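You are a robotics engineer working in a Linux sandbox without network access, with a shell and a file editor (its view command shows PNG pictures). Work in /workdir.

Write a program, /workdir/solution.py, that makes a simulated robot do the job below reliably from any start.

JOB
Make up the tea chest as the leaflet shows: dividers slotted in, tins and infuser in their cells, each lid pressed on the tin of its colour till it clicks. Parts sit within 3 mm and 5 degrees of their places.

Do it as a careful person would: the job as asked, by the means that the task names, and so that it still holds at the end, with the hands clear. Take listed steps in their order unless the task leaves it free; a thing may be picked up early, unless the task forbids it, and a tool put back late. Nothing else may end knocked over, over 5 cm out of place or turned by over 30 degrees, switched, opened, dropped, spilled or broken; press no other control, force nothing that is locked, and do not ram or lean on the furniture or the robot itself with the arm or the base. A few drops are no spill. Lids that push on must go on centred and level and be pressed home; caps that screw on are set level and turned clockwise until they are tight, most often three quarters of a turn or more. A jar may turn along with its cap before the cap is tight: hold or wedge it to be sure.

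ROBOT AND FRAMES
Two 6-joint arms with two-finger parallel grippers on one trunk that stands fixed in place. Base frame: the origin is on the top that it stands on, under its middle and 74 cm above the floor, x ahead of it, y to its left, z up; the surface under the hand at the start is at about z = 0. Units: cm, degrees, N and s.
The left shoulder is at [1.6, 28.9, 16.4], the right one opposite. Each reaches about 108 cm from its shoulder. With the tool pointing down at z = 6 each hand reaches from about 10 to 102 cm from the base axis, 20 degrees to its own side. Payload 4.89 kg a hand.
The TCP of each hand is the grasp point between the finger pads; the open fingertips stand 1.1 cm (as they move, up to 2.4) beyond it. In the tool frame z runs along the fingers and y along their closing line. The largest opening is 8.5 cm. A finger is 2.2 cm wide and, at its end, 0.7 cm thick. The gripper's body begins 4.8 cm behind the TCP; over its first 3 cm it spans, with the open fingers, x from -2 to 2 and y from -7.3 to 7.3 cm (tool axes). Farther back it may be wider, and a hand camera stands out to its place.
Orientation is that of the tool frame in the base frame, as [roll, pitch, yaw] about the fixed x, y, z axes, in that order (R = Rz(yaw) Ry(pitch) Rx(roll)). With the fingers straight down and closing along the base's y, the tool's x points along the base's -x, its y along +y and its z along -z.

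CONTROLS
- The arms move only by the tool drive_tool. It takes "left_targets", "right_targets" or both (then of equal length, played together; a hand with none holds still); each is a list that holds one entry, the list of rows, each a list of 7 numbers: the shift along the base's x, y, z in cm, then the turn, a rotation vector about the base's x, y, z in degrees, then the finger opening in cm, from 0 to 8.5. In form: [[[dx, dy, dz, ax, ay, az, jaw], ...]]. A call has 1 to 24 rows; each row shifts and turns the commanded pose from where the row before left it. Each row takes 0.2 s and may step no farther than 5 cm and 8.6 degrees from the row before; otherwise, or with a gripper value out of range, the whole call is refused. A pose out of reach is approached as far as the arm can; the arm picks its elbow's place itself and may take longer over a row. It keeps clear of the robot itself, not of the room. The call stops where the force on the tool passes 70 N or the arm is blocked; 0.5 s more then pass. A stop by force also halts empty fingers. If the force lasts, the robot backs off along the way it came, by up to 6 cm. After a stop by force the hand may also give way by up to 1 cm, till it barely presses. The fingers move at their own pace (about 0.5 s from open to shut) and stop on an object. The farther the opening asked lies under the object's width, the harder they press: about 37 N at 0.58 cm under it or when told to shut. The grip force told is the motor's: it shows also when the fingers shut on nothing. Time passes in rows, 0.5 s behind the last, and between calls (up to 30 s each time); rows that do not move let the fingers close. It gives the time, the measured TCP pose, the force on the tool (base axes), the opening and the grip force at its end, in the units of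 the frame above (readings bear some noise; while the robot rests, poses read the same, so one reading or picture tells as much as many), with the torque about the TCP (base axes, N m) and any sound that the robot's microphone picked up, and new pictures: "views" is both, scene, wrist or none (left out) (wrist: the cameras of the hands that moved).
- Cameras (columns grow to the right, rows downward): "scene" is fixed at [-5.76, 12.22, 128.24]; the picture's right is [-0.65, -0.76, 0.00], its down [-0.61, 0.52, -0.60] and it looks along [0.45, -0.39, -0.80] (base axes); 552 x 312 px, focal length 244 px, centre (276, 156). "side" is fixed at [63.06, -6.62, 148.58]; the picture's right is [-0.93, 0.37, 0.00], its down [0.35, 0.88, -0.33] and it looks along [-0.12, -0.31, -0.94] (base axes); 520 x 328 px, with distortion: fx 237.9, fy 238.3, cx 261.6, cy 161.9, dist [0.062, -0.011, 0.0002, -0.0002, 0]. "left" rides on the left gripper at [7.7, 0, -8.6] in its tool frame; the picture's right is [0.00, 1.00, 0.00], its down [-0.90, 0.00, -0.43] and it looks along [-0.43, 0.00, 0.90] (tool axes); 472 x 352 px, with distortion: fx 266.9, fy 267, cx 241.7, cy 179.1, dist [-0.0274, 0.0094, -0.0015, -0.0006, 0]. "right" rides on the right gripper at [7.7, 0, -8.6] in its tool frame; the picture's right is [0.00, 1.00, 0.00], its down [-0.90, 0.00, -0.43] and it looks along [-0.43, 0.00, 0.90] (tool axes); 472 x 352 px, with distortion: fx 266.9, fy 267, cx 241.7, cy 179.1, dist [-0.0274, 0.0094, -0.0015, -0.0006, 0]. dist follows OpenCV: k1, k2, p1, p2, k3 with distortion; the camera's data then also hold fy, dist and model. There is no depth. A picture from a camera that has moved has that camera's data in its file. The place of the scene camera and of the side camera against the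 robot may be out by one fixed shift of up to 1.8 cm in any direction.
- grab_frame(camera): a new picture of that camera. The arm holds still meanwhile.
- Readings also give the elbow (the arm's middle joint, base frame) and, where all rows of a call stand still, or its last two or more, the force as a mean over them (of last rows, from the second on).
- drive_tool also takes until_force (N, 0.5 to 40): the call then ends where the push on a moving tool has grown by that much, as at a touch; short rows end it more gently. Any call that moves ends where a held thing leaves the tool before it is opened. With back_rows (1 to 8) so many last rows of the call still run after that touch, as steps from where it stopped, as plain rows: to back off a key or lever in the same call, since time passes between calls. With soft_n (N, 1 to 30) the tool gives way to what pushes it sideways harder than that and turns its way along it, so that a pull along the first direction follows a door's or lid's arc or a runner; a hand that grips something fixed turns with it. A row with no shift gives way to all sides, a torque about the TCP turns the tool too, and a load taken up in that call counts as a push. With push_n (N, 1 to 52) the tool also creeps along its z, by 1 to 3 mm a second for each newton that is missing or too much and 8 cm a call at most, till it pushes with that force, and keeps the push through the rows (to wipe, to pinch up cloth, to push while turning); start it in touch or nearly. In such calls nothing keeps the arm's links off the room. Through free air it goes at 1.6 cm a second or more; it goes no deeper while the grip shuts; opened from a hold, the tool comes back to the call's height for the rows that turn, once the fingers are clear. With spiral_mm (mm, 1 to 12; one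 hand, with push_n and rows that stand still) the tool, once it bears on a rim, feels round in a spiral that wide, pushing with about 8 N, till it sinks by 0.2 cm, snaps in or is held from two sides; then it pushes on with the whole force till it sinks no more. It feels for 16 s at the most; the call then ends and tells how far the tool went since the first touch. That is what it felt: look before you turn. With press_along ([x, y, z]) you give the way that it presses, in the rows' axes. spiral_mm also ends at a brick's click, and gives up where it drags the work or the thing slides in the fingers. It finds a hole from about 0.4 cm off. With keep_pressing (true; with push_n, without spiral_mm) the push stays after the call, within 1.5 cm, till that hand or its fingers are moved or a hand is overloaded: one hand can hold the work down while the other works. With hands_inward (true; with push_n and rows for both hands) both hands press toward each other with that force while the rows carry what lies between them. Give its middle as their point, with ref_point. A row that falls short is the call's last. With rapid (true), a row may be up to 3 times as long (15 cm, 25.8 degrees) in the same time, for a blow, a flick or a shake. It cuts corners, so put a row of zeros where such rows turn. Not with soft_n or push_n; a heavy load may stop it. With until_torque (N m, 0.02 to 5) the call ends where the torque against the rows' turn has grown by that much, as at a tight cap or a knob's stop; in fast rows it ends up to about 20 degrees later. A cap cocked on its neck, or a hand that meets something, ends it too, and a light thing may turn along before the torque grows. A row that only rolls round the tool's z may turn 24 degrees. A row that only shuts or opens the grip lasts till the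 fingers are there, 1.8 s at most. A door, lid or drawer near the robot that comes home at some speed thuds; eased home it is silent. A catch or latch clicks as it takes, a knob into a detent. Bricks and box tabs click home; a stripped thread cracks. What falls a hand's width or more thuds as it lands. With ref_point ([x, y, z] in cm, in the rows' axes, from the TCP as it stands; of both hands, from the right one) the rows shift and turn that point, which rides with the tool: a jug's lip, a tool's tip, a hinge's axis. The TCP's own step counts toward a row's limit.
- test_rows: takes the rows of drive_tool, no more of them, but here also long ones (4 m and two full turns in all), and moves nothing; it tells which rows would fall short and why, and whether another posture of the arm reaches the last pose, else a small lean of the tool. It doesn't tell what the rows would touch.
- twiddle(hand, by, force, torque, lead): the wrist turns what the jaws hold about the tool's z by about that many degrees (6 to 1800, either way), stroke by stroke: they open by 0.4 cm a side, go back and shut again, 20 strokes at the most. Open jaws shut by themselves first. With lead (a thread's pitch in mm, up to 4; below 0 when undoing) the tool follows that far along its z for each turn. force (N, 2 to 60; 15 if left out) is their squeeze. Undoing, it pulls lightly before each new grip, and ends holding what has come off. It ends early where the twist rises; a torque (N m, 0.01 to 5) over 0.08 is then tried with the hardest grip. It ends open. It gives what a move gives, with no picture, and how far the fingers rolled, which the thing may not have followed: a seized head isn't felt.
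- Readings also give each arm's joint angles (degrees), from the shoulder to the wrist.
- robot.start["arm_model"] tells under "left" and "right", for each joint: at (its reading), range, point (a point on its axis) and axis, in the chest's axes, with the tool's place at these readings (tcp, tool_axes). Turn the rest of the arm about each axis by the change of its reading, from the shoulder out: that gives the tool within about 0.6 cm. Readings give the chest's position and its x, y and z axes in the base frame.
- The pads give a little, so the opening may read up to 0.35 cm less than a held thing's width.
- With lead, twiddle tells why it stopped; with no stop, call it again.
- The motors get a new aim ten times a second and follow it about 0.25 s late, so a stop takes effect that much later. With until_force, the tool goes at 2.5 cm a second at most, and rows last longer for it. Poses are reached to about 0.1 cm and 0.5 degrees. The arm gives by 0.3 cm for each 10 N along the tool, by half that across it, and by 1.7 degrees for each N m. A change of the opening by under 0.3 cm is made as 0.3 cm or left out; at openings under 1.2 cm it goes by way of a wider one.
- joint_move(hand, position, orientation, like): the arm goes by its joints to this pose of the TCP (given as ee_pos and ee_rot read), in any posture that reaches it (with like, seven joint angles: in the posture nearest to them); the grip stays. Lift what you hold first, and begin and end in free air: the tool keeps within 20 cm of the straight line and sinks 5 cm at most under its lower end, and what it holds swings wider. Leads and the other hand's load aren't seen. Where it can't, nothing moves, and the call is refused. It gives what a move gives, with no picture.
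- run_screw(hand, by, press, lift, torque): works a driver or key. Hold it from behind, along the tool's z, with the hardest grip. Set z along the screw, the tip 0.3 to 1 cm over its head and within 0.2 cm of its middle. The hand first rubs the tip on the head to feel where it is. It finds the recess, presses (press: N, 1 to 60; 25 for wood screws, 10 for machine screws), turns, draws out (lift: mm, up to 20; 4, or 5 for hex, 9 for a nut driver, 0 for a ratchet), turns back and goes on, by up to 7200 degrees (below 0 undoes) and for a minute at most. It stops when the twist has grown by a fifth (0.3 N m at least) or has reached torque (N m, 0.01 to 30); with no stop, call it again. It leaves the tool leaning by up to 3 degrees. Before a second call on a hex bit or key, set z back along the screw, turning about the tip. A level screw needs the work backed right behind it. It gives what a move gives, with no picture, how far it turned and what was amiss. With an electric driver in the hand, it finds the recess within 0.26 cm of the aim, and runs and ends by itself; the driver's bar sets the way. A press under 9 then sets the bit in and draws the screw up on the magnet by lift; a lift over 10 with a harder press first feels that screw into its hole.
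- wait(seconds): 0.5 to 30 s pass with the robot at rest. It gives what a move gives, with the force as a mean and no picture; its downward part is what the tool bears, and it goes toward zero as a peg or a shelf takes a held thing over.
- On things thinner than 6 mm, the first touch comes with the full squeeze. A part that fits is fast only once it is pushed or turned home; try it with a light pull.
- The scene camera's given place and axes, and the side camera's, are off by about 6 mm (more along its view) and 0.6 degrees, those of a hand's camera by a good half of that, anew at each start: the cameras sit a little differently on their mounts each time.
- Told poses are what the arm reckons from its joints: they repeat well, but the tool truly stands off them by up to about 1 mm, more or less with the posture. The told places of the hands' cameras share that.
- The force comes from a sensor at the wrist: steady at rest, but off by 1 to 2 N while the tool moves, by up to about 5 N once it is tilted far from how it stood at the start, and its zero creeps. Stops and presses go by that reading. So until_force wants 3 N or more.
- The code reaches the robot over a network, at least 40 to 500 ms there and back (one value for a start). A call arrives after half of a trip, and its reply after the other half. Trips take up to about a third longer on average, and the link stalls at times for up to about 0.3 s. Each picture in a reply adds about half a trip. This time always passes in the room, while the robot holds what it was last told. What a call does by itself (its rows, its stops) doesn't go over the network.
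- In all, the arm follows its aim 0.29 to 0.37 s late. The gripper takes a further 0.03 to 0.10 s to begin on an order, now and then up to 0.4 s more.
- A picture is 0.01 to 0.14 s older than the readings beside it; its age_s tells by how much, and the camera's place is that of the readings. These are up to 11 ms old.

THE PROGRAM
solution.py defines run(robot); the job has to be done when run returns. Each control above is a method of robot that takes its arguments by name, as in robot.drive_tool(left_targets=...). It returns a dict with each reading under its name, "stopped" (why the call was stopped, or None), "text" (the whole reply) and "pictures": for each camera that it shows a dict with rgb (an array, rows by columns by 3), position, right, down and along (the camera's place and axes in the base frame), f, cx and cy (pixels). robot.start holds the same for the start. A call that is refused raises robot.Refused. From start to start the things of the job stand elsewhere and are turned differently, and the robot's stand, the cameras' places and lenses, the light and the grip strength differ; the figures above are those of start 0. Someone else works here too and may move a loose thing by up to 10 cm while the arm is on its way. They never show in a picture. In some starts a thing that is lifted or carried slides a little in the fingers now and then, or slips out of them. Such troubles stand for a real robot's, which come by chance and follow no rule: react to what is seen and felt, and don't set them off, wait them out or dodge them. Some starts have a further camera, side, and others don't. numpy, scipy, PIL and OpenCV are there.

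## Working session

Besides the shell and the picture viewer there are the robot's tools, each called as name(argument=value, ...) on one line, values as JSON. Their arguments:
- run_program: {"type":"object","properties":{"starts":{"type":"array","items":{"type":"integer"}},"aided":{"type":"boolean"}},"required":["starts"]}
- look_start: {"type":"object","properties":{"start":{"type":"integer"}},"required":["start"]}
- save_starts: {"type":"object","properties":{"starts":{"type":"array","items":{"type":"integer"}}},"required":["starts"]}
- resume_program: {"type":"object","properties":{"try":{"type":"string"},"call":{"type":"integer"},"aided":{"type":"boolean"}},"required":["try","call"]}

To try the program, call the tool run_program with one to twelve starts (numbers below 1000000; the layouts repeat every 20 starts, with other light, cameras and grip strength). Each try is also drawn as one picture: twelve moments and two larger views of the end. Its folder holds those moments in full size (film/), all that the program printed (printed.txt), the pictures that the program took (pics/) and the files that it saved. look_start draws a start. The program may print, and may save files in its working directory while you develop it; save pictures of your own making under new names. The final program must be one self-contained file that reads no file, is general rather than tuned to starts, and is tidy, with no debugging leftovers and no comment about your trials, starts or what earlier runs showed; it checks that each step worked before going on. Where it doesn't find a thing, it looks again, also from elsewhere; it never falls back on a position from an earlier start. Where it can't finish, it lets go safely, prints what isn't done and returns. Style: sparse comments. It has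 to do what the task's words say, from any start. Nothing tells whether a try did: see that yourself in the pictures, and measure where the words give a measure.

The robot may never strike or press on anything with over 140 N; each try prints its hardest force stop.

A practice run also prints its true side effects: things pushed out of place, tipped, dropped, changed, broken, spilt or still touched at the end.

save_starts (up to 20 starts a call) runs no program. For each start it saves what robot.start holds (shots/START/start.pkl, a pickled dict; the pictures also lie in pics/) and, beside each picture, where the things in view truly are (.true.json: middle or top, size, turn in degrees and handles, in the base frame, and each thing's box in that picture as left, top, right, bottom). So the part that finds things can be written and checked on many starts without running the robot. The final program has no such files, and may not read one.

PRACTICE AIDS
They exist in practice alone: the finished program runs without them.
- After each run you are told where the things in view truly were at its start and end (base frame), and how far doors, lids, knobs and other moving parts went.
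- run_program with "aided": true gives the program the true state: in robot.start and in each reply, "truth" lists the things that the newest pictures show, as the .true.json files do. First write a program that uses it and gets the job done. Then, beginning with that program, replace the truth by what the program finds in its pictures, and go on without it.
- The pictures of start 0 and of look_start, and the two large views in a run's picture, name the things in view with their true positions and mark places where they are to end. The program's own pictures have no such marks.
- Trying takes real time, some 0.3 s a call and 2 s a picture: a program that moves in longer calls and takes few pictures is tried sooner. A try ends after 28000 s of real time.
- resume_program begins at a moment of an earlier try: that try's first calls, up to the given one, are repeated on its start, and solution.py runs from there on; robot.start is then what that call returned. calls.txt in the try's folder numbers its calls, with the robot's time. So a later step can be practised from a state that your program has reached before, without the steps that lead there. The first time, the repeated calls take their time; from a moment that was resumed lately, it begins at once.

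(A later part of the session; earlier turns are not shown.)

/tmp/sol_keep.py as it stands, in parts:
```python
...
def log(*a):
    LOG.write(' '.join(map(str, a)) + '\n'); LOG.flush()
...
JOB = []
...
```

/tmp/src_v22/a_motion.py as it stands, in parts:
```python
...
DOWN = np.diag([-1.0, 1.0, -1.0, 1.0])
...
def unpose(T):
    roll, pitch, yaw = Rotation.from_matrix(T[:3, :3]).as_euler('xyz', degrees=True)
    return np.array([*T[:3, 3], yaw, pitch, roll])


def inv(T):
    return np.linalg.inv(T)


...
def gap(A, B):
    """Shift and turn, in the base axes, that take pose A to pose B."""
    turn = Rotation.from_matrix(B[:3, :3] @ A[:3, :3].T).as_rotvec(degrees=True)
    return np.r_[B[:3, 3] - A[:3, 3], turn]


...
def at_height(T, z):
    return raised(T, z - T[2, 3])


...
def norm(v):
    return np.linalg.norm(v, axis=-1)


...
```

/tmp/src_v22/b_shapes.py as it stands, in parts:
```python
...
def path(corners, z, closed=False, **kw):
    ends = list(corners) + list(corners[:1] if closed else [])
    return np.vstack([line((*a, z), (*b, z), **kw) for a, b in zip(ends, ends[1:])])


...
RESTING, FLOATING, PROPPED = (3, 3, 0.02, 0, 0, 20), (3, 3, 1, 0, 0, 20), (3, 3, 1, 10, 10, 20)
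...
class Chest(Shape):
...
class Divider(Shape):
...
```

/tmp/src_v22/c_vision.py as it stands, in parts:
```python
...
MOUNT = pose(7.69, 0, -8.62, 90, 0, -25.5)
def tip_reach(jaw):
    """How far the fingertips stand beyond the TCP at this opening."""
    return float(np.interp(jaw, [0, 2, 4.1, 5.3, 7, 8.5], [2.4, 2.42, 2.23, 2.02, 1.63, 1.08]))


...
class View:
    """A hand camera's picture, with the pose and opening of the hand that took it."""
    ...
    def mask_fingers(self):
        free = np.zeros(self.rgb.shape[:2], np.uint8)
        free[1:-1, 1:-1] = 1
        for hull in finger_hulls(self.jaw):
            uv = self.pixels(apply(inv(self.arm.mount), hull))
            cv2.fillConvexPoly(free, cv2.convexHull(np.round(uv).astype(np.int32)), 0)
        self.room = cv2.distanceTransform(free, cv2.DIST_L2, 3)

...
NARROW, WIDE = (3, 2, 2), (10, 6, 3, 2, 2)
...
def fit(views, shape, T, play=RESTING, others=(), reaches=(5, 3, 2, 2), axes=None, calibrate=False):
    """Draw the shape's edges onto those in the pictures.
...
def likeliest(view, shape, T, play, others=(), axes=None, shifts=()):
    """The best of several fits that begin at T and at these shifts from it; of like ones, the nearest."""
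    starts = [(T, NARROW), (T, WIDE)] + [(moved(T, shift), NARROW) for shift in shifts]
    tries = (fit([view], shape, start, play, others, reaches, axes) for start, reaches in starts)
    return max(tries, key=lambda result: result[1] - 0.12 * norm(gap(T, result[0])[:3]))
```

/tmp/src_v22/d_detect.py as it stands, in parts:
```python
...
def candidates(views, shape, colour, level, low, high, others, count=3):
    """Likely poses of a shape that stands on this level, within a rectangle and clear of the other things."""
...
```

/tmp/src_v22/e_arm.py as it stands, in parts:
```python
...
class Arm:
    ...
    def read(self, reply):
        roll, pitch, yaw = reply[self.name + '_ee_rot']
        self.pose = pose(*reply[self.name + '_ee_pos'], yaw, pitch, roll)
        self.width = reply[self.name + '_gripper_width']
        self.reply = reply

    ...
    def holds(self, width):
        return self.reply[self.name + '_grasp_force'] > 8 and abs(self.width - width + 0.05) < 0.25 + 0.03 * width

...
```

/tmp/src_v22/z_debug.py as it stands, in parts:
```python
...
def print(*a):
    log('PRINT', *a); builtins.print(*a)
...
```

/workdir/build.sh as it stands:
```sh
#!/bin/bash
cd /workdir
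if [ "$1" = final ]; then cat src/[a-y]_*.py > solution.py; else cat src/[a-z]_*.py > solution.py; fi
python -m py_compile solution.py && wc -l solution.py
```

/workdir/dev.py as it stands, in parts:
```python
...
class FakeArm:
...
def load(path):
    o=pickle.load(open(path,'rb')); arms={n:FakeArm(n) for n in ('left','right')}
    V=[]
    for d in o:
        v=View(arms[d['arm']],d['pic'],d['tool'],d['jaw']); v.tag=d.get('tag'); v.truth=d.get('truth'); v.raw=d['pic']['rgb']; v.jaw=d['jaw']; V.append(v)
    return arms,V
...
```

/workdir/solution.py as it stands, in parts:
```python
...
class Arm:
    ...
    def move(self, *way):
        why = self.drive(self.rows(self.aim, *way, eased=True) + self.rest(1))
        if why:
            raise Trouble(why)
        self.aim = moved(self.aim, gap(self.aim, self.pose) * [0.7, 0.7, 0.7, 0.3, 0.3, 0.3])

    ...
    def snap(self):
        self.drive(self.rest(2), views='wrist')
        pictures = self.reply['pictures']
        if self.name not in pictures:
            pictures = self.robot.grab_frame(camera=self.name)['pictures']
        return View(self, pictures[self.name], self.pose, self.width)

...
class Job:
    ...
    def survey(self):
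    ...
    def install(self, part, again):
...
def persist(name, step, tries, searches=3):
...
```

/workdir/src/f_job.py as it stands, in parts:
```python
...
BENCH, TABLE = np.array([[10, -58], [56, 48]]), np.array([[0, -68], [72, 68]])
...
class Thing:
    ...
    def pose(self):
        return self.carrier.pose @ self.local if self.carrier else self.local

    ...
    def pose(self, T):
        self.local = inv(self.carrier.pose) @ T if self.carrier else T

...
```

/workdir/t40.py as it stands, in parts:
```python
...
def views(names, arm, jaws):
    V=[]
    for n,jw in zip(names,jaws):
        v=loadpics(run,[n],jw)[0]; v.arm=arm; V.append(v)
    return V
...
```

```bash
cd /workdir && cat > t41.py <<'E'
from dev import *
import json,os,re
def cam(j):
    C=np.eye(4); C[:3,:3]=Rotation.from_matrix(np.array([j['right'],j['down'],j['along']]).T).as_matrix(); C[:3,3]=j['position']; return C
def loadside(run,side):
    fs=sorted(glob.glob(f'runs/{run}/pics/*_{side}.json')); arm=FakeArm(side)
    M=inv(DOWN)@cam(json.load(open(fs[0]))); M[:3,3]=MOUNT[:3,3]
    def get(i,jaw):
        f=fs[i]; j=json.load(open(f)); j['rgb']=cv2.imread(f[:-4]+'png')[:,:,::-1].copy()
        v=View(arm,j,cam(j)@inv(M),jaw); v.raw=j['rgb']; v.name=os.path.basename(f); return v
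    return arm,get
if __name__=='__main__':
  for run in sys.argv[1:]:
    arm,get=loadside(run,'right')
    V=[get(i,8.45) for i in range(1,9)]
    ch=Chest(); best=None
    for T in candidates(V[:3],ch,None,0,*BENCH,[]):
        r=fit(V[:3],ch,T,FLOATING,(),(6,4,3,2,2))
        if best is None or r[1]>best[1]: best=r
    C=at_height(best[0],0)
    for r in ((12,8,5,3,2,2),(2,2)):
        C,sh,_=fit(V,ch,C,reaches=r,calibrate=True)
        for v in V: v.mask_fingers()
    d=Divider(18.4,(-3.05,3.05)); x,z,lean=d.holds[0]
    hold=pose(x,0,z,0,lean)@DOWN@pose(z=-tip_reach(0.5))
    out=[]
    for i in range(9,20):
        v=get(i,0.4)
        if norm(v.tool[:2,3]-C[:2,3])<2 and v.tool[2,3]<12:
            vs=[get(i-1,0.4),v]; break
    for v in vs:
        T=v.tool@inv(hold)
        T1,s1,_=fit([v],d,T,(0.3,0.08,0,0,0,0),(),NARROW,T)
        T2,s2,_=fit([v],d,T,(0.3,0.15,0,0,0,1),(),NARROW,T)
        out.append('%s y %.3f (%.2f) | y %.3f yaw %.2f (%.2f)'%(v.name[:3],unpose(inv(T)@T1)[1],s1,*unpose(inv(T)@T2)[[1,3]],s2))
    C2,s,_=likeliest(v,ch,C,RESTING,[(d,T2)])
    misses=open(f'runs/{run}/printed.txt').read().count('long divider: it did not go in')
    print(run,'miss',misses,*out,'chest d',gap(C,C2)[[0,1,5]].round(2),'mount',gap(np.eye(4),inv(MOUNT)@arm.mount).round(2),flush=True)
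E
(python t41.py $(ls runs | grep 041_) > o41.txt 2>&1 &) ; python t41.py $(ls runs | grep 042_) > o42.txt 2>&1; sleep 15; cat o41.txt o42.txt
```

```text
041_start60 miss 0 085 y -0.020 (0.96) | y -0.010 yaw 0.09 (0.97) 093 y -0.018 (0.88) | y -0.026 yaw -0.07 (0.88) chest d [0.01 0.   0.04] mount [ 0.01 -0.15  0.63  0.23 -0.13 -0.29]
041_start61 miss 0 086 y -0.013 (0.99) | y -0.011 yaw 0.02 (0.99) 094 y -0.013 (0.96) | y -0.021 yaw -0.08 (0.96) chest d [0.   0.01 0.  ] mount [-0.26 -0.01  0.32  0.04 -0.23  0.  ]
041_start62 miss 0 108 y -0.009 (0.97) | y 0.000 yaw 0.09 (0.97) 115 y 0.000 (0.99) | y -0.005 yaw -0.05 (0.99) chest d [ 0.01 -0.01  0.09] mount [ 0.23  0.6  -0.54  0.35  0.06  0.33]
041_start63 miss 0 108 y 0.027 (0.90) | y 0.035 yaw 0.06 (0.90) 113 y 0.043 (0.88) | y 0.036 yaw -0.08 (0.88) chest d [0.   0.01 0.01] mount [ 0.46 -0.09 -0.42  0.03 -0.14  0.01]
041_start64 miss 0 082 y -0.050 (0.86) | y -0.087 yaw -0.24 (0.86) 087 y -0.029 (0.99) | y -0.023 yaw 0.06 (0.99) chest d [-0.03 -0.    0.07] mount [-0.24 -0.18 -0.5   0.07  0.38  0.31]
041_start65 miss 0 115 y -0.043 (0.98) | y -0.036 yaw 0.06 (0.98) 121 y -0.045 (0.98) | y -0.037 yaw 0.07 (0.98) chest d [ 0.01 -0.01  0.04] mount [-0.19 -0.11 -0.1   0.02  0.11 -0.01]
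041_start66 miss 0 083 y 0.005 (0.89) | y -0.019 yaw -0.18 (0.91) 089 y 0.003 (0.92) | y 0.017 yaw 0.11 (0.91) chest d [-0.02 -0.03  0.14] mount [-0.1  -0.13  0.21 -0.11  0.02 -0.13]
041_start67 miss 3 085 y -0.010 (0.97) | y 0.000 yaw 0.09 (0.97) 091 y -0.007 (0.93) | y -0.003 yaw 0.04 (0.93) chest d [-0.01 -0.01  0.18] mount [ 0.04  0.03 -0.59 -0.36 -0.26  0.01]
041_start68 miss 0 086 y 0.023 (0.92) | y 0.018 yaw -0.04 (0.92) 091 y 0.026 (0.93) | y 0.024 yaw -0.02 (0.93) chest d [-0.01  0.   -0.05] mount [-0.41 -0.1  -0.53 -0.16 -0.17  0.3 ]
041_start69 miss 0 107 y 0.003 (0.80) | y -0.031 yaw -0.30 (0.83) 112 y 0.014 (0.74) | y 0.027 yaw 0.12 (0.75) chest d [-0.01  0.    0.03] mount [ 0.6  -0.15 -0.44  0.01 -0.23  0.18]
042_start70 miss 1 085 y 0.007 (0.97) | y 0.021 yaw 0.14 (0.97) 091 y 0.005 (0.94) | y 0.014 yaw 0.10 (0.93) chest d [-0.03 -0.03  0.03] mount [ 0.12  0.2   0.19 -0.02  0.35  0.25]
042_start71 miss 0 085 y 0.001 (0.98) | y 0.008 yaw 0.06 (0.98) 092 y 0.001 (0.96) | y -0.012 yaw -0.13 (0.96) chest d [-0.   -0.   -0.04] mount [ 0.08 -0.35 -0.42 -0.16  0.04  0.17]
042_start72 miss 0 086 y 0.084 (0.98) | y 0.087 yaw 0.01 (0.98) 092 y 0.078 (0.97) | y 0.071 yaw -0.08 (0.97) chest d [ 0.01  0.03 -0.01] mount [ 0.3  -0.11 -0.55 -0.15 -0.09  0.29]
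042_start73 miss 0 082 y -0.036 (0.95) | y -0.009 yaw 0.21 (0.96) 088 y -0.024 (0.91) | y -0.034 yaw -0.10 (0.91) chest d [0.01 0.02 0.06] mount [-0.21  0.06  0.12 -0.18 -0.01 -0.04]
042_start74 miss 0 087 y -0.003 (0.97) | y -0.002 yaw 0.01 (0.97) 094 y 0.001 (0.91) | y 0.021 yaw 0.19 (0.92) chest d [-0.03  0.02 -0.  ] mount [ 0.21 -0.03 -0.19 -0.25  0.23  0.05]
042_start75 miss 0 083 y -0.004 (0.97) | y 0.003 yaw 0.06 (0.97) 090 y -0.002 (0.95) | y 0.006 yaw 0.09 (0.95) chest d [-0.01  0.01  0.02] mount [-0.11 -0.06  0.1  -0.11  0.4   0.06]
042_start76 miss 2 082 y -0.018 (0.92) | y -0.018 yaw -0.01 (0.92) 089 y -0.017 (0.90) | y -0.035 yaw -0.19 (0.89) chest d [-0.02  0.01 -0.02] mount [-0.13 -0.26 -0.48 -0.37  0.27  0.04]
042_start77 miss 0 084 y 0.016 (0.98) | y 0.006 yaw -0.10 (0.98) 091 y 0.007 (0.94) | y -0.002 yaw -0.09 (0.94) chest d [-0.01  0.    0.01] mount [ 0.26  0.01 -0.61 -0.08  0.35 -0.07]
042_start78 miss 0 083 y -0.017 (0.91) | y 0.018 yaw 0.34 (0.92) 090 y -0.026 (0.92) | y -0.003 yaw 0.20 (0.93) chest d [ 0.01 -0.    0.04] mount [ 0.44 -0.15 -0.39  0.09  0.19  0.19]
042_start79 miss 0 084 y -0.004 (0.95) | y -0.023 yaw -0.17 (0.96) 092 y 0.002 (0.93) | y -0.018 yaw -0.18 (0.93) chest d [ 0.03  0.03 -0.01] mount [-0.45 -0.1  -0.99 -0.13  0.34 -0.25]
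```

```bash
cd /workdir && python - <<'E'
import cv2,numpy as np,glob
rows=[('042_start73',[369,389,392,404]),('042_start78',[327,347,350,363]),('042_start71',[447,467,470,493])]
out=[]
for r,ns in rows:
    ims=[]
    for n in ns:
        f=glob.glob(f'runs/{r}/pics/{n:03d}_*.png')[0]; im=cv2.imread(f); cv2.putText(im,r[4:]+' '+str(n),(3,16),0,0.6,(0,255,255),1); ims.append(im)
    out.append(np.hstack(ims))
cv2.imwrite('v/a.png',np.vstack(out))
E
```

```text
(no output)
```

View /workdir/v/a.png

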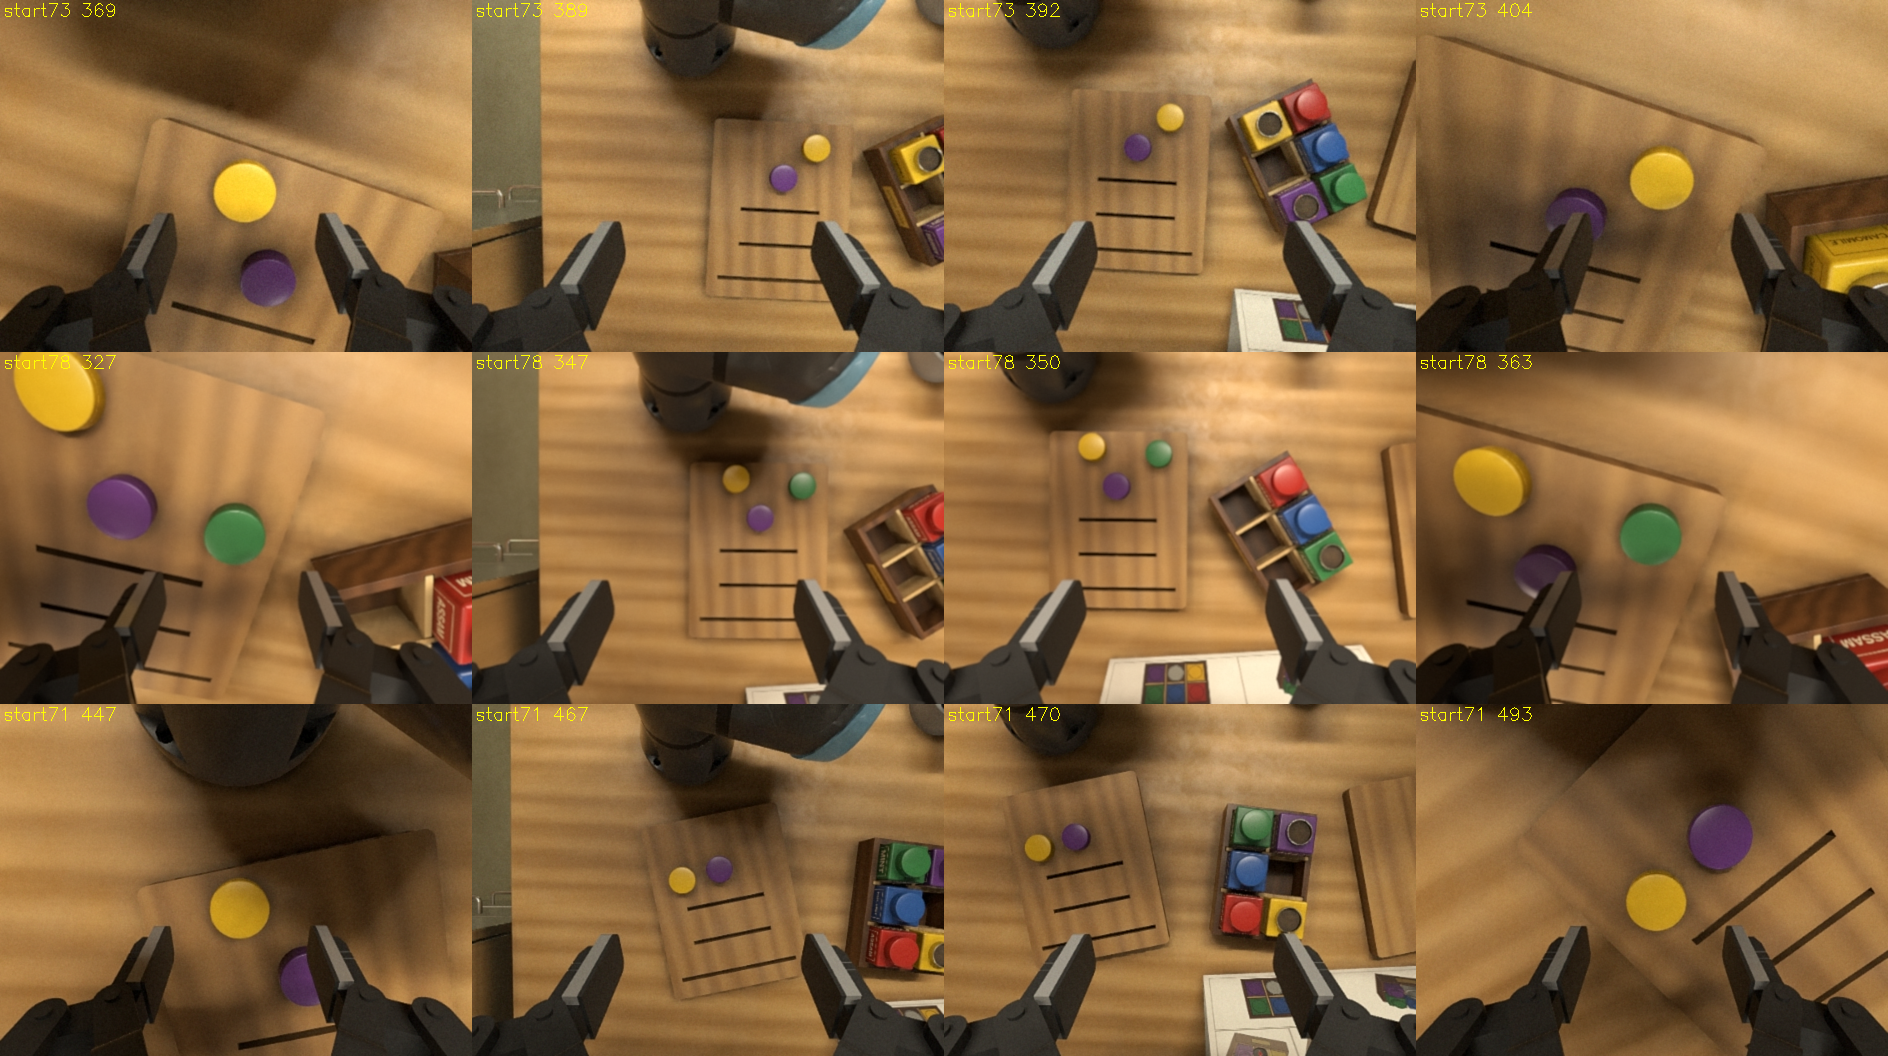

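```bash
cd /workdir && cp solution.py /tmp/final_v22.py && cp solution.py keep_v22.py && ./build.sh && cat >> solution.py <<'E'

def _assemble(self):
    for arm in self.arms:
        arm.move(at_height(arm.aim, max(35, arm.aim[2, 3])), pose(36, 50 * arm.side, 33) @ DOWN)
    persist('survey', lambda again: self.survey(), 4)
    part = self.parts[0]
    persist(part.name, lambda again: self.install(part, again), 5)
Job.assemble = _assemble
_feel = Arm.feel
def feel(s, T, force, step=0.25):
    r = _feel(s, T, force, step)
    held = JOB[0].load(s)
    if held and force == 4:
        v = s.snap()
        log('    BELIEF part', unpose(held.pose).round(3), 'chest', unpose(JOB[0].chest.pose).round(3))
        for t in s.reply.get('truth') or []:
            if t['name'] in ('long divider', 'wooden tea chest'): log('    TRUE', t)
    return r
Arm.feel = feel
E
python -m py_compile solution.py
```

```text
1322 solution.py
```

run_program(starts=[67,70,76], aided=true)

```text
start 67: the program ran to its end; ended at 233 s after 84 calls; force stops 0; side effects: none; picture: runs/043_start67/film.png
truly, at the start (base frame, cm): wooden tea chest middle [31.5, 0.7, 2.4], turned 41.0 degrees; long divider middle [44.4, -31.9, 2.8], turned -105.0 degrees; short divider middle [33.8, -29.0, 2.8], turned -105.0 degrees; short divider middle [39.1, -30.5, 2.8], turned -105.0 degrees; red tea tin middle [23.0, 20.2, 5.8], turned -89.0 degrees; blue tea tin middle [31.9, 30.3, 5.8], turned -89.0 degrees; green tea tin middle [41.0, 20.4, 5.8], turned -89.0 degrees; yellow tea tin middle [32.0, 20.3, 5.8], turned -89.0 degrees; purple tea tin middle [22.9, 30.2, 5.8], turned -89.0 degrees; tea infuser middle [40.9, 30.4, 5.5], turned -89.0 degrees; red tin lid middle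 [26.8, -35.0, 2.8], turned -105.0 degrees; blue tin lid middle [23.9, -22.5, 2.8], turned -105.0 degrees; green tin lid middle [30.7, -20.5, 2.8], turned -105.0 degrees; yellow tin lid middle [22.0, -29.8, 2.8], turned -105.0 degrees; purple tin lid middle [28.7, -27.7, 2.8], turned -105.0 degrees; tea chest leaflet middle [65.5, -0.6, 13.3], turned -102.0 degrees
truly, at the end (base frame, cm): wooden tea chest middle [31.5, 0.7, 2.4], turned 41.0 degrees; long divider middle [31.5, 0.7, 2.8], turned -139.0 degrees; short divider middle [33.8, -29.0, 2.8], turned -105.0 degrees; short divider middle [39.1, -30.5, 2.8], turned -105.0 degrees; red tea tin middle [23.0, 20.2, 5.8], turned -89.0 degrees; blue tea tin middle [31.9, 30.3, 5.8], turned -89.0 degrees; green tea tin middle [41.0, 20.4, 5.8], turned -89.0 degrees; yellow tea tin middle [32.0, 20.3, 5.8], turned -89.0 degrees; purple tea tin middle [22.9, 30.2, 5.8], turned -89.0 degrees; tea infuser middle [40.9, 30.4, 5.5], turned -89.0 degrees; red tin lid middle [26.8, -35.0, 2.8], turned -105.0 degrees; blue tin lid middle [23.9, -22.5, 2.8], turned -105.0 degrees; green tin lid middle [30.7, -20.5, 2.8], turned -105.0 degrees; yellow tin lid middle [22.0, -29.8, 2.8], turned -105.0 degrees; purple tin lid middle [28.7, -27.7, 2.8], turned -105.0 degrees; divider board middle [33.8, -29.0, 1.0], turned -105.0 degrees
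Not in place: short divider, short divider, red tin, blue tin, green tin, red lid, blue lid, green lid, yellow tin, purple tin, yellow lid, purple lid, infuser

start 70: the program ran to its end; ended at 217 s after 90 calls; force stops 0; side effects: none; picture: runs/043_start70/film.png
truly, at the start (base frame, cm): wooden tea chest middle [29.7, -5.5, 2.4], turned 19.0 degrees; long divider middle [44.5, -29.8, 2.8], turned -90.0 degrees; short divider middle [33.5, -29.8, 2.8], turned -90.0 degrees; short divider middle [39.0, -29.8, 2.8], turned -90.0 degrees; red tea tin middle [23.7, 21.4, 5.8], turned -75.0 degrees; blue tea tin middle [29.8, 33.3, 5.8], turned -75.0 degrees; green tea tin middle [41.1, 25.9, 5.8], turned -75.0 degrees; yellow tea tin middle [32.4, 23.6, 5.8], turned -75.0 degrees; purple tea tin middle [21.1, 31.0, 5.8], turned -75.0 degrees; tea infuser middle [38.5, 35.6, 5.5], turned -75.0 degrees; red tin lid middle [28.3, -37.3, 2.8], turned -90.0 degrees; blue tin lid middle [22.4, -25.9, 2.8], turned -90.0 degrees; green tin lid middle [28.4, -22.3, 2.8], turned -90.0 degrees; yellow tin lid middle [22.3, -33.5, 2.8], turned -90.0 degrees; purple tin lid middle [28.3, -29.8, 2.8], turned -90.0 degrees; tea chest leaflet middle [62.4, 10.5, 13.3], turned -85.0 degrees
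truly, at the end (base frame, cm): wooden tea chest middle [29.7, -5.5, 2.4], turned 19.0 degrees; long divider middle [29.7, -5.4, 2.8], turned 19.0 degrees; short divider middle [33.5, -29.8, 2.8], turned -90.0 degrees; short divider middle [39.0, -29.8, 2.8], turned -90.0 degrees; red tea tin middle [23.7, 21.4, 5.8], turned -75.0 degrees; blue tea tin middle [29.8, 33.3, 5.8], turned -75.0 degrees; green tea tin middle [41.1, 25.9, 5.8], turned -75.0 degrees; yellow tea tin middle [32.4, 23.6, 5.8], turned -75.0 degrees; purple tea tin middle [21.6, 31.4, 5.7], turned -79.0 degrees; tea infuser middle [38.5, 35.6, 5.5], turned -75.0 degrees; red tin lid middle [28.3, -37.3, 2.8], turned -90.0 degrees; blue tin lid middle [22.4, -25.9, 2.8], turned -90.0 degrees; green tin lid middle [28.4, -22.3, 2.8], turned -90.0 degrees; yellow tin lid middle [22.3, -33.5, 2.8], turned -90.0 degrees; purple tin lid middle [28.3, -29.8, 2.8], turned -90.0 degrees; divider board middle [33.5, -29.8, 1.0], turned -90.0 degrees
Not in place: short divider, short divider, red tin, blue tin, green tin, red lid, blue lid, green lid, yellow tin, purple tin, yellow lid, purple lid, infuser

start 76: the program ran to its end; ended at 205 s after 83 calls; force stops 0; side effects: none; picture: runs/043_start76/film.png
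truly, at the start (base frame, cm): wooden tea chest middle [29.9, -0.9, 2.4], turned -16.0 degrees; long divider middle [45.7, -26.4, 2.8], turned -93.0 degrees; short divider middle [34.7, -25.9, 2.8], turned -93.0 degrees; short divider middle [40.2, -26.2, 2.8], turned -93.0 degrees; red tea tin middle [24.8, 21.0, 5.8], turned -92.0 degrees; blue tea tin middle [34.1, 30.7, 5.8], turned -92.0 degrees; green tea tin middle [42.8, 20.5, 5.8], turned -92.0 degrees; yellow tea tin middle [33.8, 20.7, 5.8], turned -92.0 degrees; purple tea tin middle [25.1, 31.0, 5.8], turned -92.0 degrees; tea infuser middle [43.1, 30.5, 5.5], turned -92.0 degrees; red tin lid middle [29.2, -33.1, 2.8], turned -93.0 degrees; blue tin lid middle [23.7, -21.6, 2.8], turned -93.0 degrees; green tin lid middle [29.9, -18.1, 2.8], turned -93.0 degrees; yellow tin lid middle [23.3, -29.1, 2.8], turned -93.0 degrees; purple tin lid middle [29.5, -25.6, 2.8], turned -93.0 degrees; tea chest leaflet middle [62.4, -10.0, 13.3], turned -89.0 degrees
truly, at the end (base frame, cm): wooden tea chest middle [29.9, -0.9, 2.4], turned -16.0 degrees; long divider middle [30.0, -0.9, 2.8], turned 164.0 degrees; short divider middle [34.7, -25.9, 2.8], turned -93.0 degrees; short divider middle [40.2, -26.2, 2.8], turned -93.0 degrees; red tea tin middle [24.8, 21.0, 5.8], turned -92.0 degrees; blue tea tin middle [34.1, 30.7, 5.8], turned -92.0 degrees; green tea tin middle [42.8, 20.5, 5.8], turned -92.0 degrees; yellow tea tin middle [33.8, 20.7, 5.8], turned -92.0 degrees; purple tea tin middle [25.1, 31.0, 5.8], turned -92.0 degrees; tea infuser middle [43.1, 30.5, 5.5], turned -92.0 degrees; red tin lid middle [29.2, -33.1, 2.8], turned -93.0 degrees; blue tin lid middle [23.7, -21.6, 2.8], turned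 -93.0 degrees; green tin lid middle [29.9, -18.1, 2.8], turned -93.0 degrees; yellow tin lid middle [23.3, -29.1, 2.8], turned -93.0 degrees; purple tin lid middle [29.5, -25.6, 2.8], turned -93.0 degrees; divider board middle [34.7, -25.9, 1.0], turned -93.0 degrees
Not in place: short divider, short divider, red tin, blue tin, green tin, red lid, blue lid, green lid, yellow tin, purple tin, yellow lid, purple lid, infuser
```

```bash
cd /workdir && cp /tmp/final_v22.py solution.py && for s in 67 70 76; do echo == $s; sed -n '/^PUT/,$p' runs/043_start$s/log.txt | grep -v '    fit' | cut -c1-330 | head -40; done; python - <<'E'
import pickle
for v in pickle.load(open('/workdir/runs/043_start70/views.pkl','rb')):
    print(v['call'],v['arm'],v['tool'][:3,3].round(1),[(t['centre'],t['yaw'],t['tilt']) for t in v['truth'] or [] if t['name']=='purple tea tin'])
E
```

```text
== 67
PUT long divider
  #65 test right every row is in reach
  #66 t189 r 22 [-12.97  32.52   8.48]  -> [31.34  0.49 15.11 41.1  18.8   0.3 ] w 0.48 g 23.4 F [-0.5, -0.2, -0.5] M [0.04, -0.07, 0.01]  
  #67 t192 r 10 [ 0.03  0.03 -4.6 ] {'until_force': 8} -> [31.33  0.51 10.53 41.   18.4  -0.1 ] w 0.48 g 23.8 F [-0.4, 0.0, -0.1] M [0.02, -0.07, 0.03]  
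  #68 t194 r 2 [0. 0. 0.] {'views': 'wrist'} -> [31.32  0.5  10.53 41.   18.4  -0.1 ] w 0.48 g 23.2 F [-0.2, -0.2, 0.0] M [0.05, -0.04, 0.03]  
  view 18 ('truth-belief', array([-0.04, -0.03, -0.  ]), 'tilt', 0, [6.3, 10.4])
    APPARENT long divider held [ 0.01  0.   -0.    0.92]
  #69 t196 r 5 [-0.    0.04 -0.01]  -> [31.32  0.5  10.53 41.   18.4  -0.1 ] w 0.48 g 23.4 F [-0.4, -0.1, 0.0] M [0.03, -0.08, 0.04]  
  #70 t197 r 1 [ 0.04  0.05 -0.31] {'until_force': 5} -> [31.39  0.61 10.18 41.   18.4  -0.1 ] w 0.48 g 23.9 F [-0.6, 0.3, 0.0] M [-0.02, -0.1, 0.04]  
  #71 t199 r 6 [ 0.    0.   -0.85]  -> [31.4   0.61  9.34 40.8  18.8  -0.4 ] w 0.48 g 23.2 F [-0.3, 0.5, 0.0] M [-0.06, -0.05, 0.05]  
  #72 t202 r 6 [-0.03 -0.01  0.02]  -> [31.4   0.6   9.35 41.4  18.7  -0.4 ] w 0.48 g 23.5 F [-0.5, 0.1, -0.4] M [0.0, -0.07, 0.05]  
  #73 t204 r 6 [-0.04 -0.01  0.01]  -> [31.31  0.59  9.33 41.   18.7  -0.4 ] w 0.48 g 23.3 F [-0.8, 0.3, -0.2] M [-0.02, -0.11, 0.06]  
  #74 t206 r 6 [0.03 0.   0.03]  -> [31.37  0.56  9.42 41.   18.9  -0.  ] w 0.48 g 23.6 F [-0.4, -0.1, 0.2] M [0.03, -0.08, 0.04]  
  #75 t208 r 6 [ 0.01  0.01 -0.04]  -> [31.38  0.57  9.37 41.1  18.8   0.  ] w 0.48 g 23.4 F [-0.2, 0.1, -0.5] M [0.0, -0.02, 0.03]  
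    settled in 5 miss [[0.004, -0.005, -0.001], [-0.013, 0.015, -0.002]] [-0.    0.    0.08]
  #76 t211 r 8 [ 0.   0.  -0.9] {'until_force': 4} -> [31.34  0.59  8.51 41.1  18.8   0.  ] w 0.48 g 23.8 F [-0.4, 0.4, 0.0] M [-0.02, -0.08, 0.05]  
  #77 t212 r 2 [0. 0. 0.] {'views': 'wrist'} -> [31.34  0.59  8.51 41.1  18.8   0.  ] w 0.48 g 23.5 F [-0.6, 0.3, 0.1] M [-0.01, -0.11, 0.05]  
  view 19 ('truth-belief', array([ 0.05, -0.01,  0.02]), 'tilt', 0, [4.3, 8.3])
    BELIEF part [31.449  0.712  4.281 41.1   -0.001  0.   ] chest [31.485  0.696 -0.01  41.183  0.     0.   ]
    TRUE {'name': 'wooden tea chest', 'centre': [31.5, 0.7, 2.4], 'size': [19.6, 13.5, 4.8], 'yaw': 41.0, 'tilt': 0, 'foot_top_z': [0.0, 4.8]}
    TRUE {'name': 'long divider', 'centre': [31.5, 0.7, 6.3], 'size': [18.4, 0.5, 4.0], 'yaw': -139.0, 'tilt': 0, 'foot_top_z': [4.3, 8.3]}
  #78 t218 r 20 [ 0.    0.   -3.99] {'until_force': 12} -> [31.37  0.6   5.05 41.1  18.8   0.  ] w 0.48 g 22.8 F [-0.2, 0.1, 0.3] M [0.02, -0.06, 0.04] stopped in row 20 (right hand): the force on the tool changed by as much as was asked; the commanded pose now lies on the row's line, as far along as the tool got 
  #79 t219 r 3 [0. 0. 0.]  -> [31.37  0.6   5.04 41.1  18.8   0.  ] w 1.0 g 0.1 F [-0.3, 0.0, 0.0] M [0.01, -0.05, 0.03]  
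  #80 t221 r 6 [0. 0. 6.]  -> [31.38  0.56 11.03 41.1  18.8   0.  ] w 1.0 g 0.1 F [0.0, 0.2, -0.3] M [-0.02, 0.01, 0.01]  
  #81 t223 r 2 [0. 0. 0.] {'views': 'wrist'} -> [31.38  0.56 11.03 41.1  18.8   0.  ] w 3.49 g 0.0 F [-0.2, 0.2, -0.2] M [-0.01, -0.03, 0.02]  
  view 20
    APPARENT long divider CHECK [0.   0.01 0.   0.99]
LEAVE
  #82 t225 r 3 [0. 0. 0.]  -> [31.38  0.56 11.03 41.1  18.8   0.  ] w 4.08 g 0.2 F [-0.2, 0.3, -0.3] M [-0.03, -0.03, 0.02]  
  #83 t227 r 6 [0. 0. 6.]  -> [31.37  0.56 17.03 41.1  18.8   0.  ] w 4.08 g 0.1 F [-0.6, -0.1, 0.3] M [0.03, -0.1, 0.03]  
  #84 t233 r 22 [  4.63 -50.56   8.97]  -> [ 35.88 -49.97  25.95   0.3    0.    -0.4 ] w 4.08 g 0.0 F [0.8, -0.1, 0.7] M [0.03, 0.12, 0.01]  
PRINT Not in place: short divider, short divider, red tin, blue tin, green tin, red lid, blue lid, green lid, yellow tin, purple tin, yellow lid, purple lid, infuser
CPU 38.619167668
== 70
PUT long divider
  #66 test right every row is in reach
  #67 t172 r 24 [-14.71  23.9    3.78]  -> [29.77 -5.82 10.4  17.5  19.1  -0.  ] w 0.48 g 24.1 F [0.0, -0.5, 0.3] M [0.08, -0.05, 0.01]  
  #68 t173 r 2 [-0.25  0.41  0.  ]  -> [29.57 -5.39 10.37 19.5  19.1  -0.  ] w 0.48 g 24.2 F [0.8, -0.7, 0.4] M [0.12, 0.06, -0.01]  
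  #69 t174 r 2 [0. 0. 0.] {'views': 'wrist'} -> [29.57 -5.39 10.37 19.5  19.1  -0.  ] w 0.48 g 24.0 F [0.6, -0.6, 0.4] M [0.11, 0.03, -0.01]  
  view 18 ('truth-belief', array([-0.07, -0.  ,  0.05]), 'tilt', 0, [6.1, 10.2])
    APPARENT long divider held [-0.02 -0.01  0.    0.92]
  #70 t176 r 5 [ 0.   -0.04  0.05]  -> [29.64 -5.46 10.48 19.5  19.1  -0.  ] w 0.48 g 23.5 F [0.5, -0.9, 0.2] M [0.13, 0.03, -0.03]  
  #71 t177 r 1 [-0.04  0.02 -0.33] {'until_force': 5} -> [29.56 -5.42 10.15 19.6  18.7   0.2 ] w 0.48 g 23.9 F [0.0, -0.2, 0.8] M [0.05, -0.06, 0.01]  
  #72 t179 r 6 [ 0.    0.   -0.85]  -> [29.53 -5.44  9.29 19.4  18.6   0.3 ] w 0.48 g 24.5 F [0.0, -0.1, 0.3] M [0.04, -0.06, 0.03]  
  #73 t181 r 6 [ 0.02 -0.02  0.  ]  -> [29.57 -5.45  9.28 19.6  19.    0.1 ] w 0.48 g 24.0 F [0.6, -0.6, 1.2] M [0.09, 0.0, 0.02]  
  #74 t183 r 6 [0.01 0.01 0.01]  -> [29.57 -5.45  9.29 19.5  18.9   0.1 ] w 0.48 g 24.1 F [-0.3, -0.9, 0.3] M [0.16, -0.09, 0.03]  
    settled in 3 miss [[0.014, -0.004, 0.001], [0.005, 0.022, 0.001]] [-0.09 -0.03 -0.08]
  #75 t185 r 8 [ 0.   0.  -0.9] {'until_force': 4} -> [29.58 -5.44  8.76 19.5  18.3   0.2 ] w 0.48 g 24.4 F [0.1, 0.3, 0.4] M [-0.01, -0.05, 0.05] stopped in row 8 (right hand): the force on the tool changed by as much as was asked; the commanded pose now lies on the row's line, as far along as the tool got 
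  #76 t186 r 2 [0. 0. 0.] {'views': 'wrist'} -> [29.58 -5.44  8.76 19.5  18.8  -0.  ] w 0.48 g 24.5 F [-0.1, -0.2, 0.4] M [0.05, -0.08, 0.02]  
  view 19 ('truth-belief', array([0.01, 0.04, 0.06]), 'tilt', 2, [4.3, 8.8])
    BELIEF part [  29.691   -5.441    4.544 -160.5      0.1      0.   ] chest [29.681 -5.438 -0.076 19.384  0.     0.   ]
    TRUE {'name': 'wooden tea chest', 'centre': [29.7, -5.5, 2.4], 'size': [19.6, 13.5, 4.8], 'yaw': 19.0, 'tilt': 0, 'foot_top_z': [0.0, 4.8]}
    TRUE {'name': 'long divider', 'centre': [29.7, -5.4, 6.6], 'size': [18.4, 0.5, 4.0], 'yaw': 20.0, 'tilt': 2, 'foot_top_z': [4.3, 8.8]}
  #77 t188 r 6 [-0.06 -0.01  0.53]  -> [29.52 -5.49  9.35 19.2  19.2  -0.3 ] w 0.48 g 25.0 F [0.6, -1.2, 0.9] M [0.21, 0.03, -0.03]  
  #78 t190 r 6 [ 0.01  0.05 -0.04]  -> [29.54 -5.4   9.27 19.3  19.2  -0.3 ] w 0.48 g 24.6 F [0.2, -0.4, 0.2] M [0.09, -0.02, 0.01]  
  #79 t192 r 6 [-0.   -0.02  0.02]  -> [29.55 -5.43  9.29 19.5  19.3  -0.3 ] w 0.48 g 24.1 F [-0.2, 0.2, 0.6] M [-0.02, -0.1, 0.06]  
  #80 t194 r 6 [-0.01  0.    0.  ]  -> [29.51 -5.41  9.28 19.2  19.3  -0.3 ] w 0.48 g 24.7 F [0.0, -0.7, 1.4] M [0.11, -0.12, 0.0]  
  #81 t196 r 6 [ 0.02 -0.01  0.01]  -> [29.53 -5.44  9.29 19.2  19.2  -0.2 ] w 0.48 g 24.5 F [-0.1, -0.2, 0.0] M [0.04, -0.06, 0.01]  
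    settled in 5 miss [[0.0, 0.025, 0.049], [0.013, -0.012, -0.047]] [ 0.28 -0.22  0.12]
  #82 t198 r 8 [ 0.   0.  -0.9] {'until_force': 4} -> [29.55 -5.44  8.4  19.2  19.2  -0.2 ] w 0.48 g 24.7 F [0.2, 0.1, 0.9] M [0.0, -0.08, 0.04]  
  #83 t199 r 2 [0. 0. 0.] {'views': 'wrist'} -> [29.54 -5.44  8.41 19.2  19.2  -0.2 ] w 0.48 g 24.3 F [0.2, 0.1, 1.1] M [0.0, -0.09, 0.04]  
  view 20 ('truth-belief', array([-0.04,  0.05,  0.01]), 'tilt', 1, [4.0, 8.4])
    BELIEF part [  29.627   -5.464    4.194 -160.735   -0.3      0.189] chest [29.681 -5.438 -0.076 19.384  0.     0.   ]
    TRUE {'name': 'wooden tea chest', 'centre': [29.7, -5.5, 2.4], 'size': [19.6, 13.5, 4.8], 'yaw': 19.0, 'tilt': 0, 'foot_top_z': [0.0, 4.8]}
    TRUE {'name': 'long divider', 'centre': [29.6, -5.4, 6.2], 'size': [18.4, 0.5, 4.0], 'yaw': 19.0, 'tilt': 1, 'foot_top_z': [4.0, 8.4]}
  #84 t204 r 20 [ 0.    0.   -3.97] {'until_force': 12} -> [29.61 -5.44  5.   19.2  19.7  -0.1 ] w 0.48 g 24.2 F [0.5, -0.8, 1.6] M [0.14, -0.02, 0.01] stopped in row 20 (right hand): the force on the tool changed by as much as was asked; the commanded pose now lies on the row's line, as far along as the tool got 
  #85 t205 r 3 [0. 0. 0.]  -> [29.52 -5.49  4.99 19.2  19.7  -0.1 ] w 1.0 g 0.1 F [0.2, -0.5, 1.2] M [0.1, -0.05, 0.03]  
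  #86 t207 r 6 [0. 0. 6.]  -> [29.53 -5.46 10.97 19.2  19.5  -0.1 ] w 1.0 g 0.1 F [1.0, 0.0, 0.6] M [0.01, 0.06, 0.01]  
  #87 t209 r 2 [0. 0. 0.] {'views': 'wrist'} -> [29.53 -5.46 10.96 19.2  19.5  -0.1 ] w 3.48 g 0.1 F [0.9, -0.3, 0.7] M [0.04, 0.06, 0.0]  
  view 21
    APPARENT long divider CHECK [ 0.   -0.03  0.    0.95]
LEAVE
  #88 t210 r 3 [0. 0. 0.]  -> [29.53 -5.46 10.96 19.2  19.5  -0.1 ] w 4.08 g 0.0 F [0.8, -0.3, 0.6] M [0.04, 0.03, 0.01]  
  #89 t212 r 6 [0. 0. 6.]  -> [29.54 -5.45 16.97 19.2  19.5  -0.1 ] w 4.08 g 0.0 F [1.5, -0.1, 0.4] M [0.02, 0.16, 0.0]  
== 76
PUT long divider
  #64 test right every row is in reach
  #65 t168 r 24 [-15.55  25.34   8.51]  -> [ 30.12  -1.18  15.16 -14.3   19.6   -0.1 ] w 0.48 g 21.5 F [0.7, -0.8, -0.7] M [0.1, 0.11, -0.06]  
  #66 t169 r 2 [-0.28  0.46  0.  ]  -> [ 29.91  -0.82  15.13 -16.1   19.5   -0.1 ] w 0.48 g 21.1 F [0.3, -0.5, -0.7] M [0.07, 0.03, -0.02]  
  #67 t172 r 10 [-0.01 -0.02 -4.61] {'until_force': 8} -> [ 29.87  -0.73  10.54 -16.1   19.5   -0.1 ] w 0.48 g 21.0 F [0.5, -0.6, -0.2] M [0.07, 0.05, -0.02]  
  #68 t173 r 2 [0. 0. 0.] {'views': 'wrist'} -> [ 29.87  -0.72  10.55 -16.1   19.5   -0.1 ] w 0.48 g 20.9 F [0.4, -0.5, -0.1] M [0.06, 0.04, -0.02]  
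  view 18 ('truth-belief', array([ 0.07, -0.01, -0.01]), 'tilt', 0, [6.3, 10.4])
    APPARENT long divider held [ 0.05  0.01 -0.    0.9 ]
  #69 t175 r 5 [-0.03  0.02 -0.01]  -> [ 29.87  -0.72  10.55 -16.1   19.5   -0.1 ] w 0.48 g 21.5 F [0.5, -0.2, -0.4] M [0.03, 0.06, 0.0]  
  #70 t176 r 1 [-0.   -0.08 -0.32] {'until_force': 5} -> [ 29.83  -0.8   10.19 -16.1   19.5   -0.1 ] w 0.48 g 21.0 F [0.2, -0.3, 0.2] M [0.0, 0.0, -0.01]  
  #71 t177 r 6 [ 0.    0.   -0.85]  -> [ 29.88  -0.84   9.39 -16.2   19.2   -0.3 ] w 0.48 g 21.2 F [0.3, -0.5, -0.3] M [0.05, 0.04, -0.01]  
  #72 t179 r 6 [-0.01  0.02 -0.01]  -> [ 29.85  -0.75   9.39 -16.2   19.1   -0.1 ] w 0.48 g 20.9 F [0.6, -0.6, -0.1] M [0.07, 0.09, -0.02]  
  #73 t181 r 6 [ 0.   -0.05 -0.01]  -> [ 29.89  -0.87   9.3  -16.1   19.1    0.  ] w 0.48 g 20.5 F [0.6, -0.1, 0.1] M [-0.01, 0.07, -0.01]  
  #74 t183 r 6 [-0.03  0.03  0.05]  -> [ 29.86  -0.83   9.43 -16.3   19.2   -0.3 ] w 0.48 g 21.5 F [0.5, 0.2, -0.2] M [-0.05, 0.08, 0.04]  
    settled in 4 miss [[0.005, 0.021, -0.041], [0.005, 0.021, -0.073]] [ 0.3   0.02 -0.  ]
  #75 t186 r 8 [ 0.   0.  -0.9] {'until_force': 4} -> [ 29.86  -0.81   8.49 -16.3   19.2   -0.3 ] w 0.48 g 21.4 F [0.0, -0.3, -0.4] M [0.04, 0.0, 0.0]  
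  #76 t187 r 2 [0. 0. 0.] {'views': 'wrist'} -> [ 29.86  -0.8    8.5  -16.3   19.2   -0.3 ] w 0.48 g 21.5 F [0.2, -0.4, -0.1] M [0.05, 0.02, 0.0]  
  view 19 ('truth-belief', array([0.07, 0.08, 0.03]), 'tilt', 0, [4.3, 8.3])
    BELIEF part [ 29.932  -0.888   4.265 -16.201  -0.1    -0.283] chest [ 29.937  -0.897  -0.012 -16.203   0.      0.   ]
    TRUE {'name': 'wooden tea chest', 'centre': [29.9, -0.9, 2.4], 'size': [19.6, 13.5, 4.8], 'yaw': -16.0, 'tilt': 0, 'foot_top_z': [0.0, 4.8]}
    TRUE {'name': 'long divider', 'centre': [30.0, -0.8, 6.3], 'size': [18.4, 0.5, 4.0], 'yaw': 164.0, 'tilt': 0, 'foot_top_z': [4.3, 8.3]}
  #77 t192 r 20 [ 0.    0.   -3.98] {'until_force': 12} -> [ 29.85  -0.83   5.04 -16.3   19.3   -0.3 ] w 0.48 g 21.3 F [-0.2, -0.2, 1.6] M [0.03, 0.0, -0.02] stopped in row 20 (right hand): the force on the tool changed by as much as was asked; the commanded pose now lies on the row's line, as far along as the tool got 
  #78 t193 r 3 [0. 0. 0.]  -> [ 29.85  -0.84   5.03 -16.3   19.3   -0.3 ] w 0.99 g 0.1 F [0.6, 0.0, 0.9] M [-0.04, 0.05, 0.0]  
  #79 t195 r 6 [0. 0. 6.]  -> [ 29.87  -0.82  10.99 -16.3   19.1   -0.1 ] w 0.99 g 0.0 F [0.2, 0.1, -0.8] M [-0.02, 0.06, -0.03]  
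  #80 t196 r 2 [0. 0. 0.] {'views': 'wrist'} -> [ 29.87  -0.82  10.98 -16.3   19.1   -0.1 ] w 3.49 g 0.0 F [0.7, 0.3, -0.5] M [-0.04, 0.12, -0.02]  
  view 20
    APPARENT long divider CHECK [-0.    0.    0.    0.98]
LEAVE
  #81 t198 r 3 [0. 0. 0.]  -> [ 29.87  -0.82  10.98 -16.3   19.1   -0.1 ] w 4.07 g 0.1 F [0.7, 0.2, -0.6] M [-0.03, 0.12, -0.02]  
  #82 t200 r 6 [0. 0. 6.]  -> [ 29.85  -0.88  17.02 -16.3   19.1   -0.1 ] w 4.07 g 0.2 F [0.4, -0.2, -0.7] M [0.01, 0.07, -0.04]  
  #83 t205 r 21 [  6.15 -49.14   8.98]  -> [ 35.95 -49.98  26.02  -0.2    0.1    0.2 ] w 4.07 g 0.1 F [-0.4, 1.1, -0.5] M [-0.14, -0.05, -0.01]  
PRINT Not in place: short divider, short divider, red tin, blue tin, green tin, red lid, blue lid, green lid, yellow tin, purple tin, yellow lid, purple lid, infuser
CPU 39.445119924
6 left [33.  30.  32.9] [([21.6, 31.4, 5.7], -79.0, 0)]
9 left [38.  12.  32.9] [([21.6, 31.4, 5.7], -79.0, 0)]
12 left [32.9 -6.  33. ] [([21.6, 31.4, 5.7], -79.0, 0)]
16 right [ 32.9 -38.   32.9] [([21.6, 31.4, 5.7], -79.0, 0)]
19 right [ 38.  -20.   32.9] [([21.6, 31.4, 5.7], -79.0, 0)]
22 right [32.9 -2.  33. ] [([21.6, 31.4, 5.7], -79.0, 0)]
27 left [33.6 -5.7 18.7] [([21.6, 31.4, 5.7], -79.0, 0)]
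30 left [28.8 -8.9 18.9] [([21.6, 31.4, 5.7], -79.0, 0)]
33 left [26.1 -1.4 18. ] [([21.6, 31.4, 5.7], -79.0, 0)]
36 left [33.1 -5.1 18.9] [([21.6, 31.4, 5.7], -79.0, 0)]
39 left [29.2 -9.3 18.8] [([21.6, 31.4, 5.7], -79.0, 0)]
44 right [29.3 -1.9 18.9] [([21.6, 31.4, 5.7], -79.0, 0)]
47 right [32.4 -6.9 19. ] [([21.6, 31.4, 5.7], -79.0, 0)]
50 right [25.  -9.3 18. ] [([21.6, 31.4, 5.7], -79.0, 0)]
53 right [28.9 -2.5 18.9] [([21.6, 31.4, 5.7], -79.0, 0)]
56 right [33.1 -6.4 18.9] [([21.6, 31.4, 5.7], -79.0, 0)]
60 right [ 44.6 -29.7  10.5] [([21.6, 31.4, 5.7], -79.0, 0)]
64 right [ 44.5 -29.7   5. ] [([21.6, 31.4, 5.7], -79.0, 0)]
69 right [29.6 -5.4 10.4] [([21.6, 31.4, 5.7], -79.0, 0)]
76 right [29.6 -5.4  8.8] [([21.6, 31.4, 5.7], -79.0, 0)]
83 right [29.5 -5.4  8.4] [([21.6, 31.4, 5.7], -79.0, 0)]
87 right [29.5 -5.5 11. ] [([21.6, 31.4, 5.7], -79.0, 0)]
```

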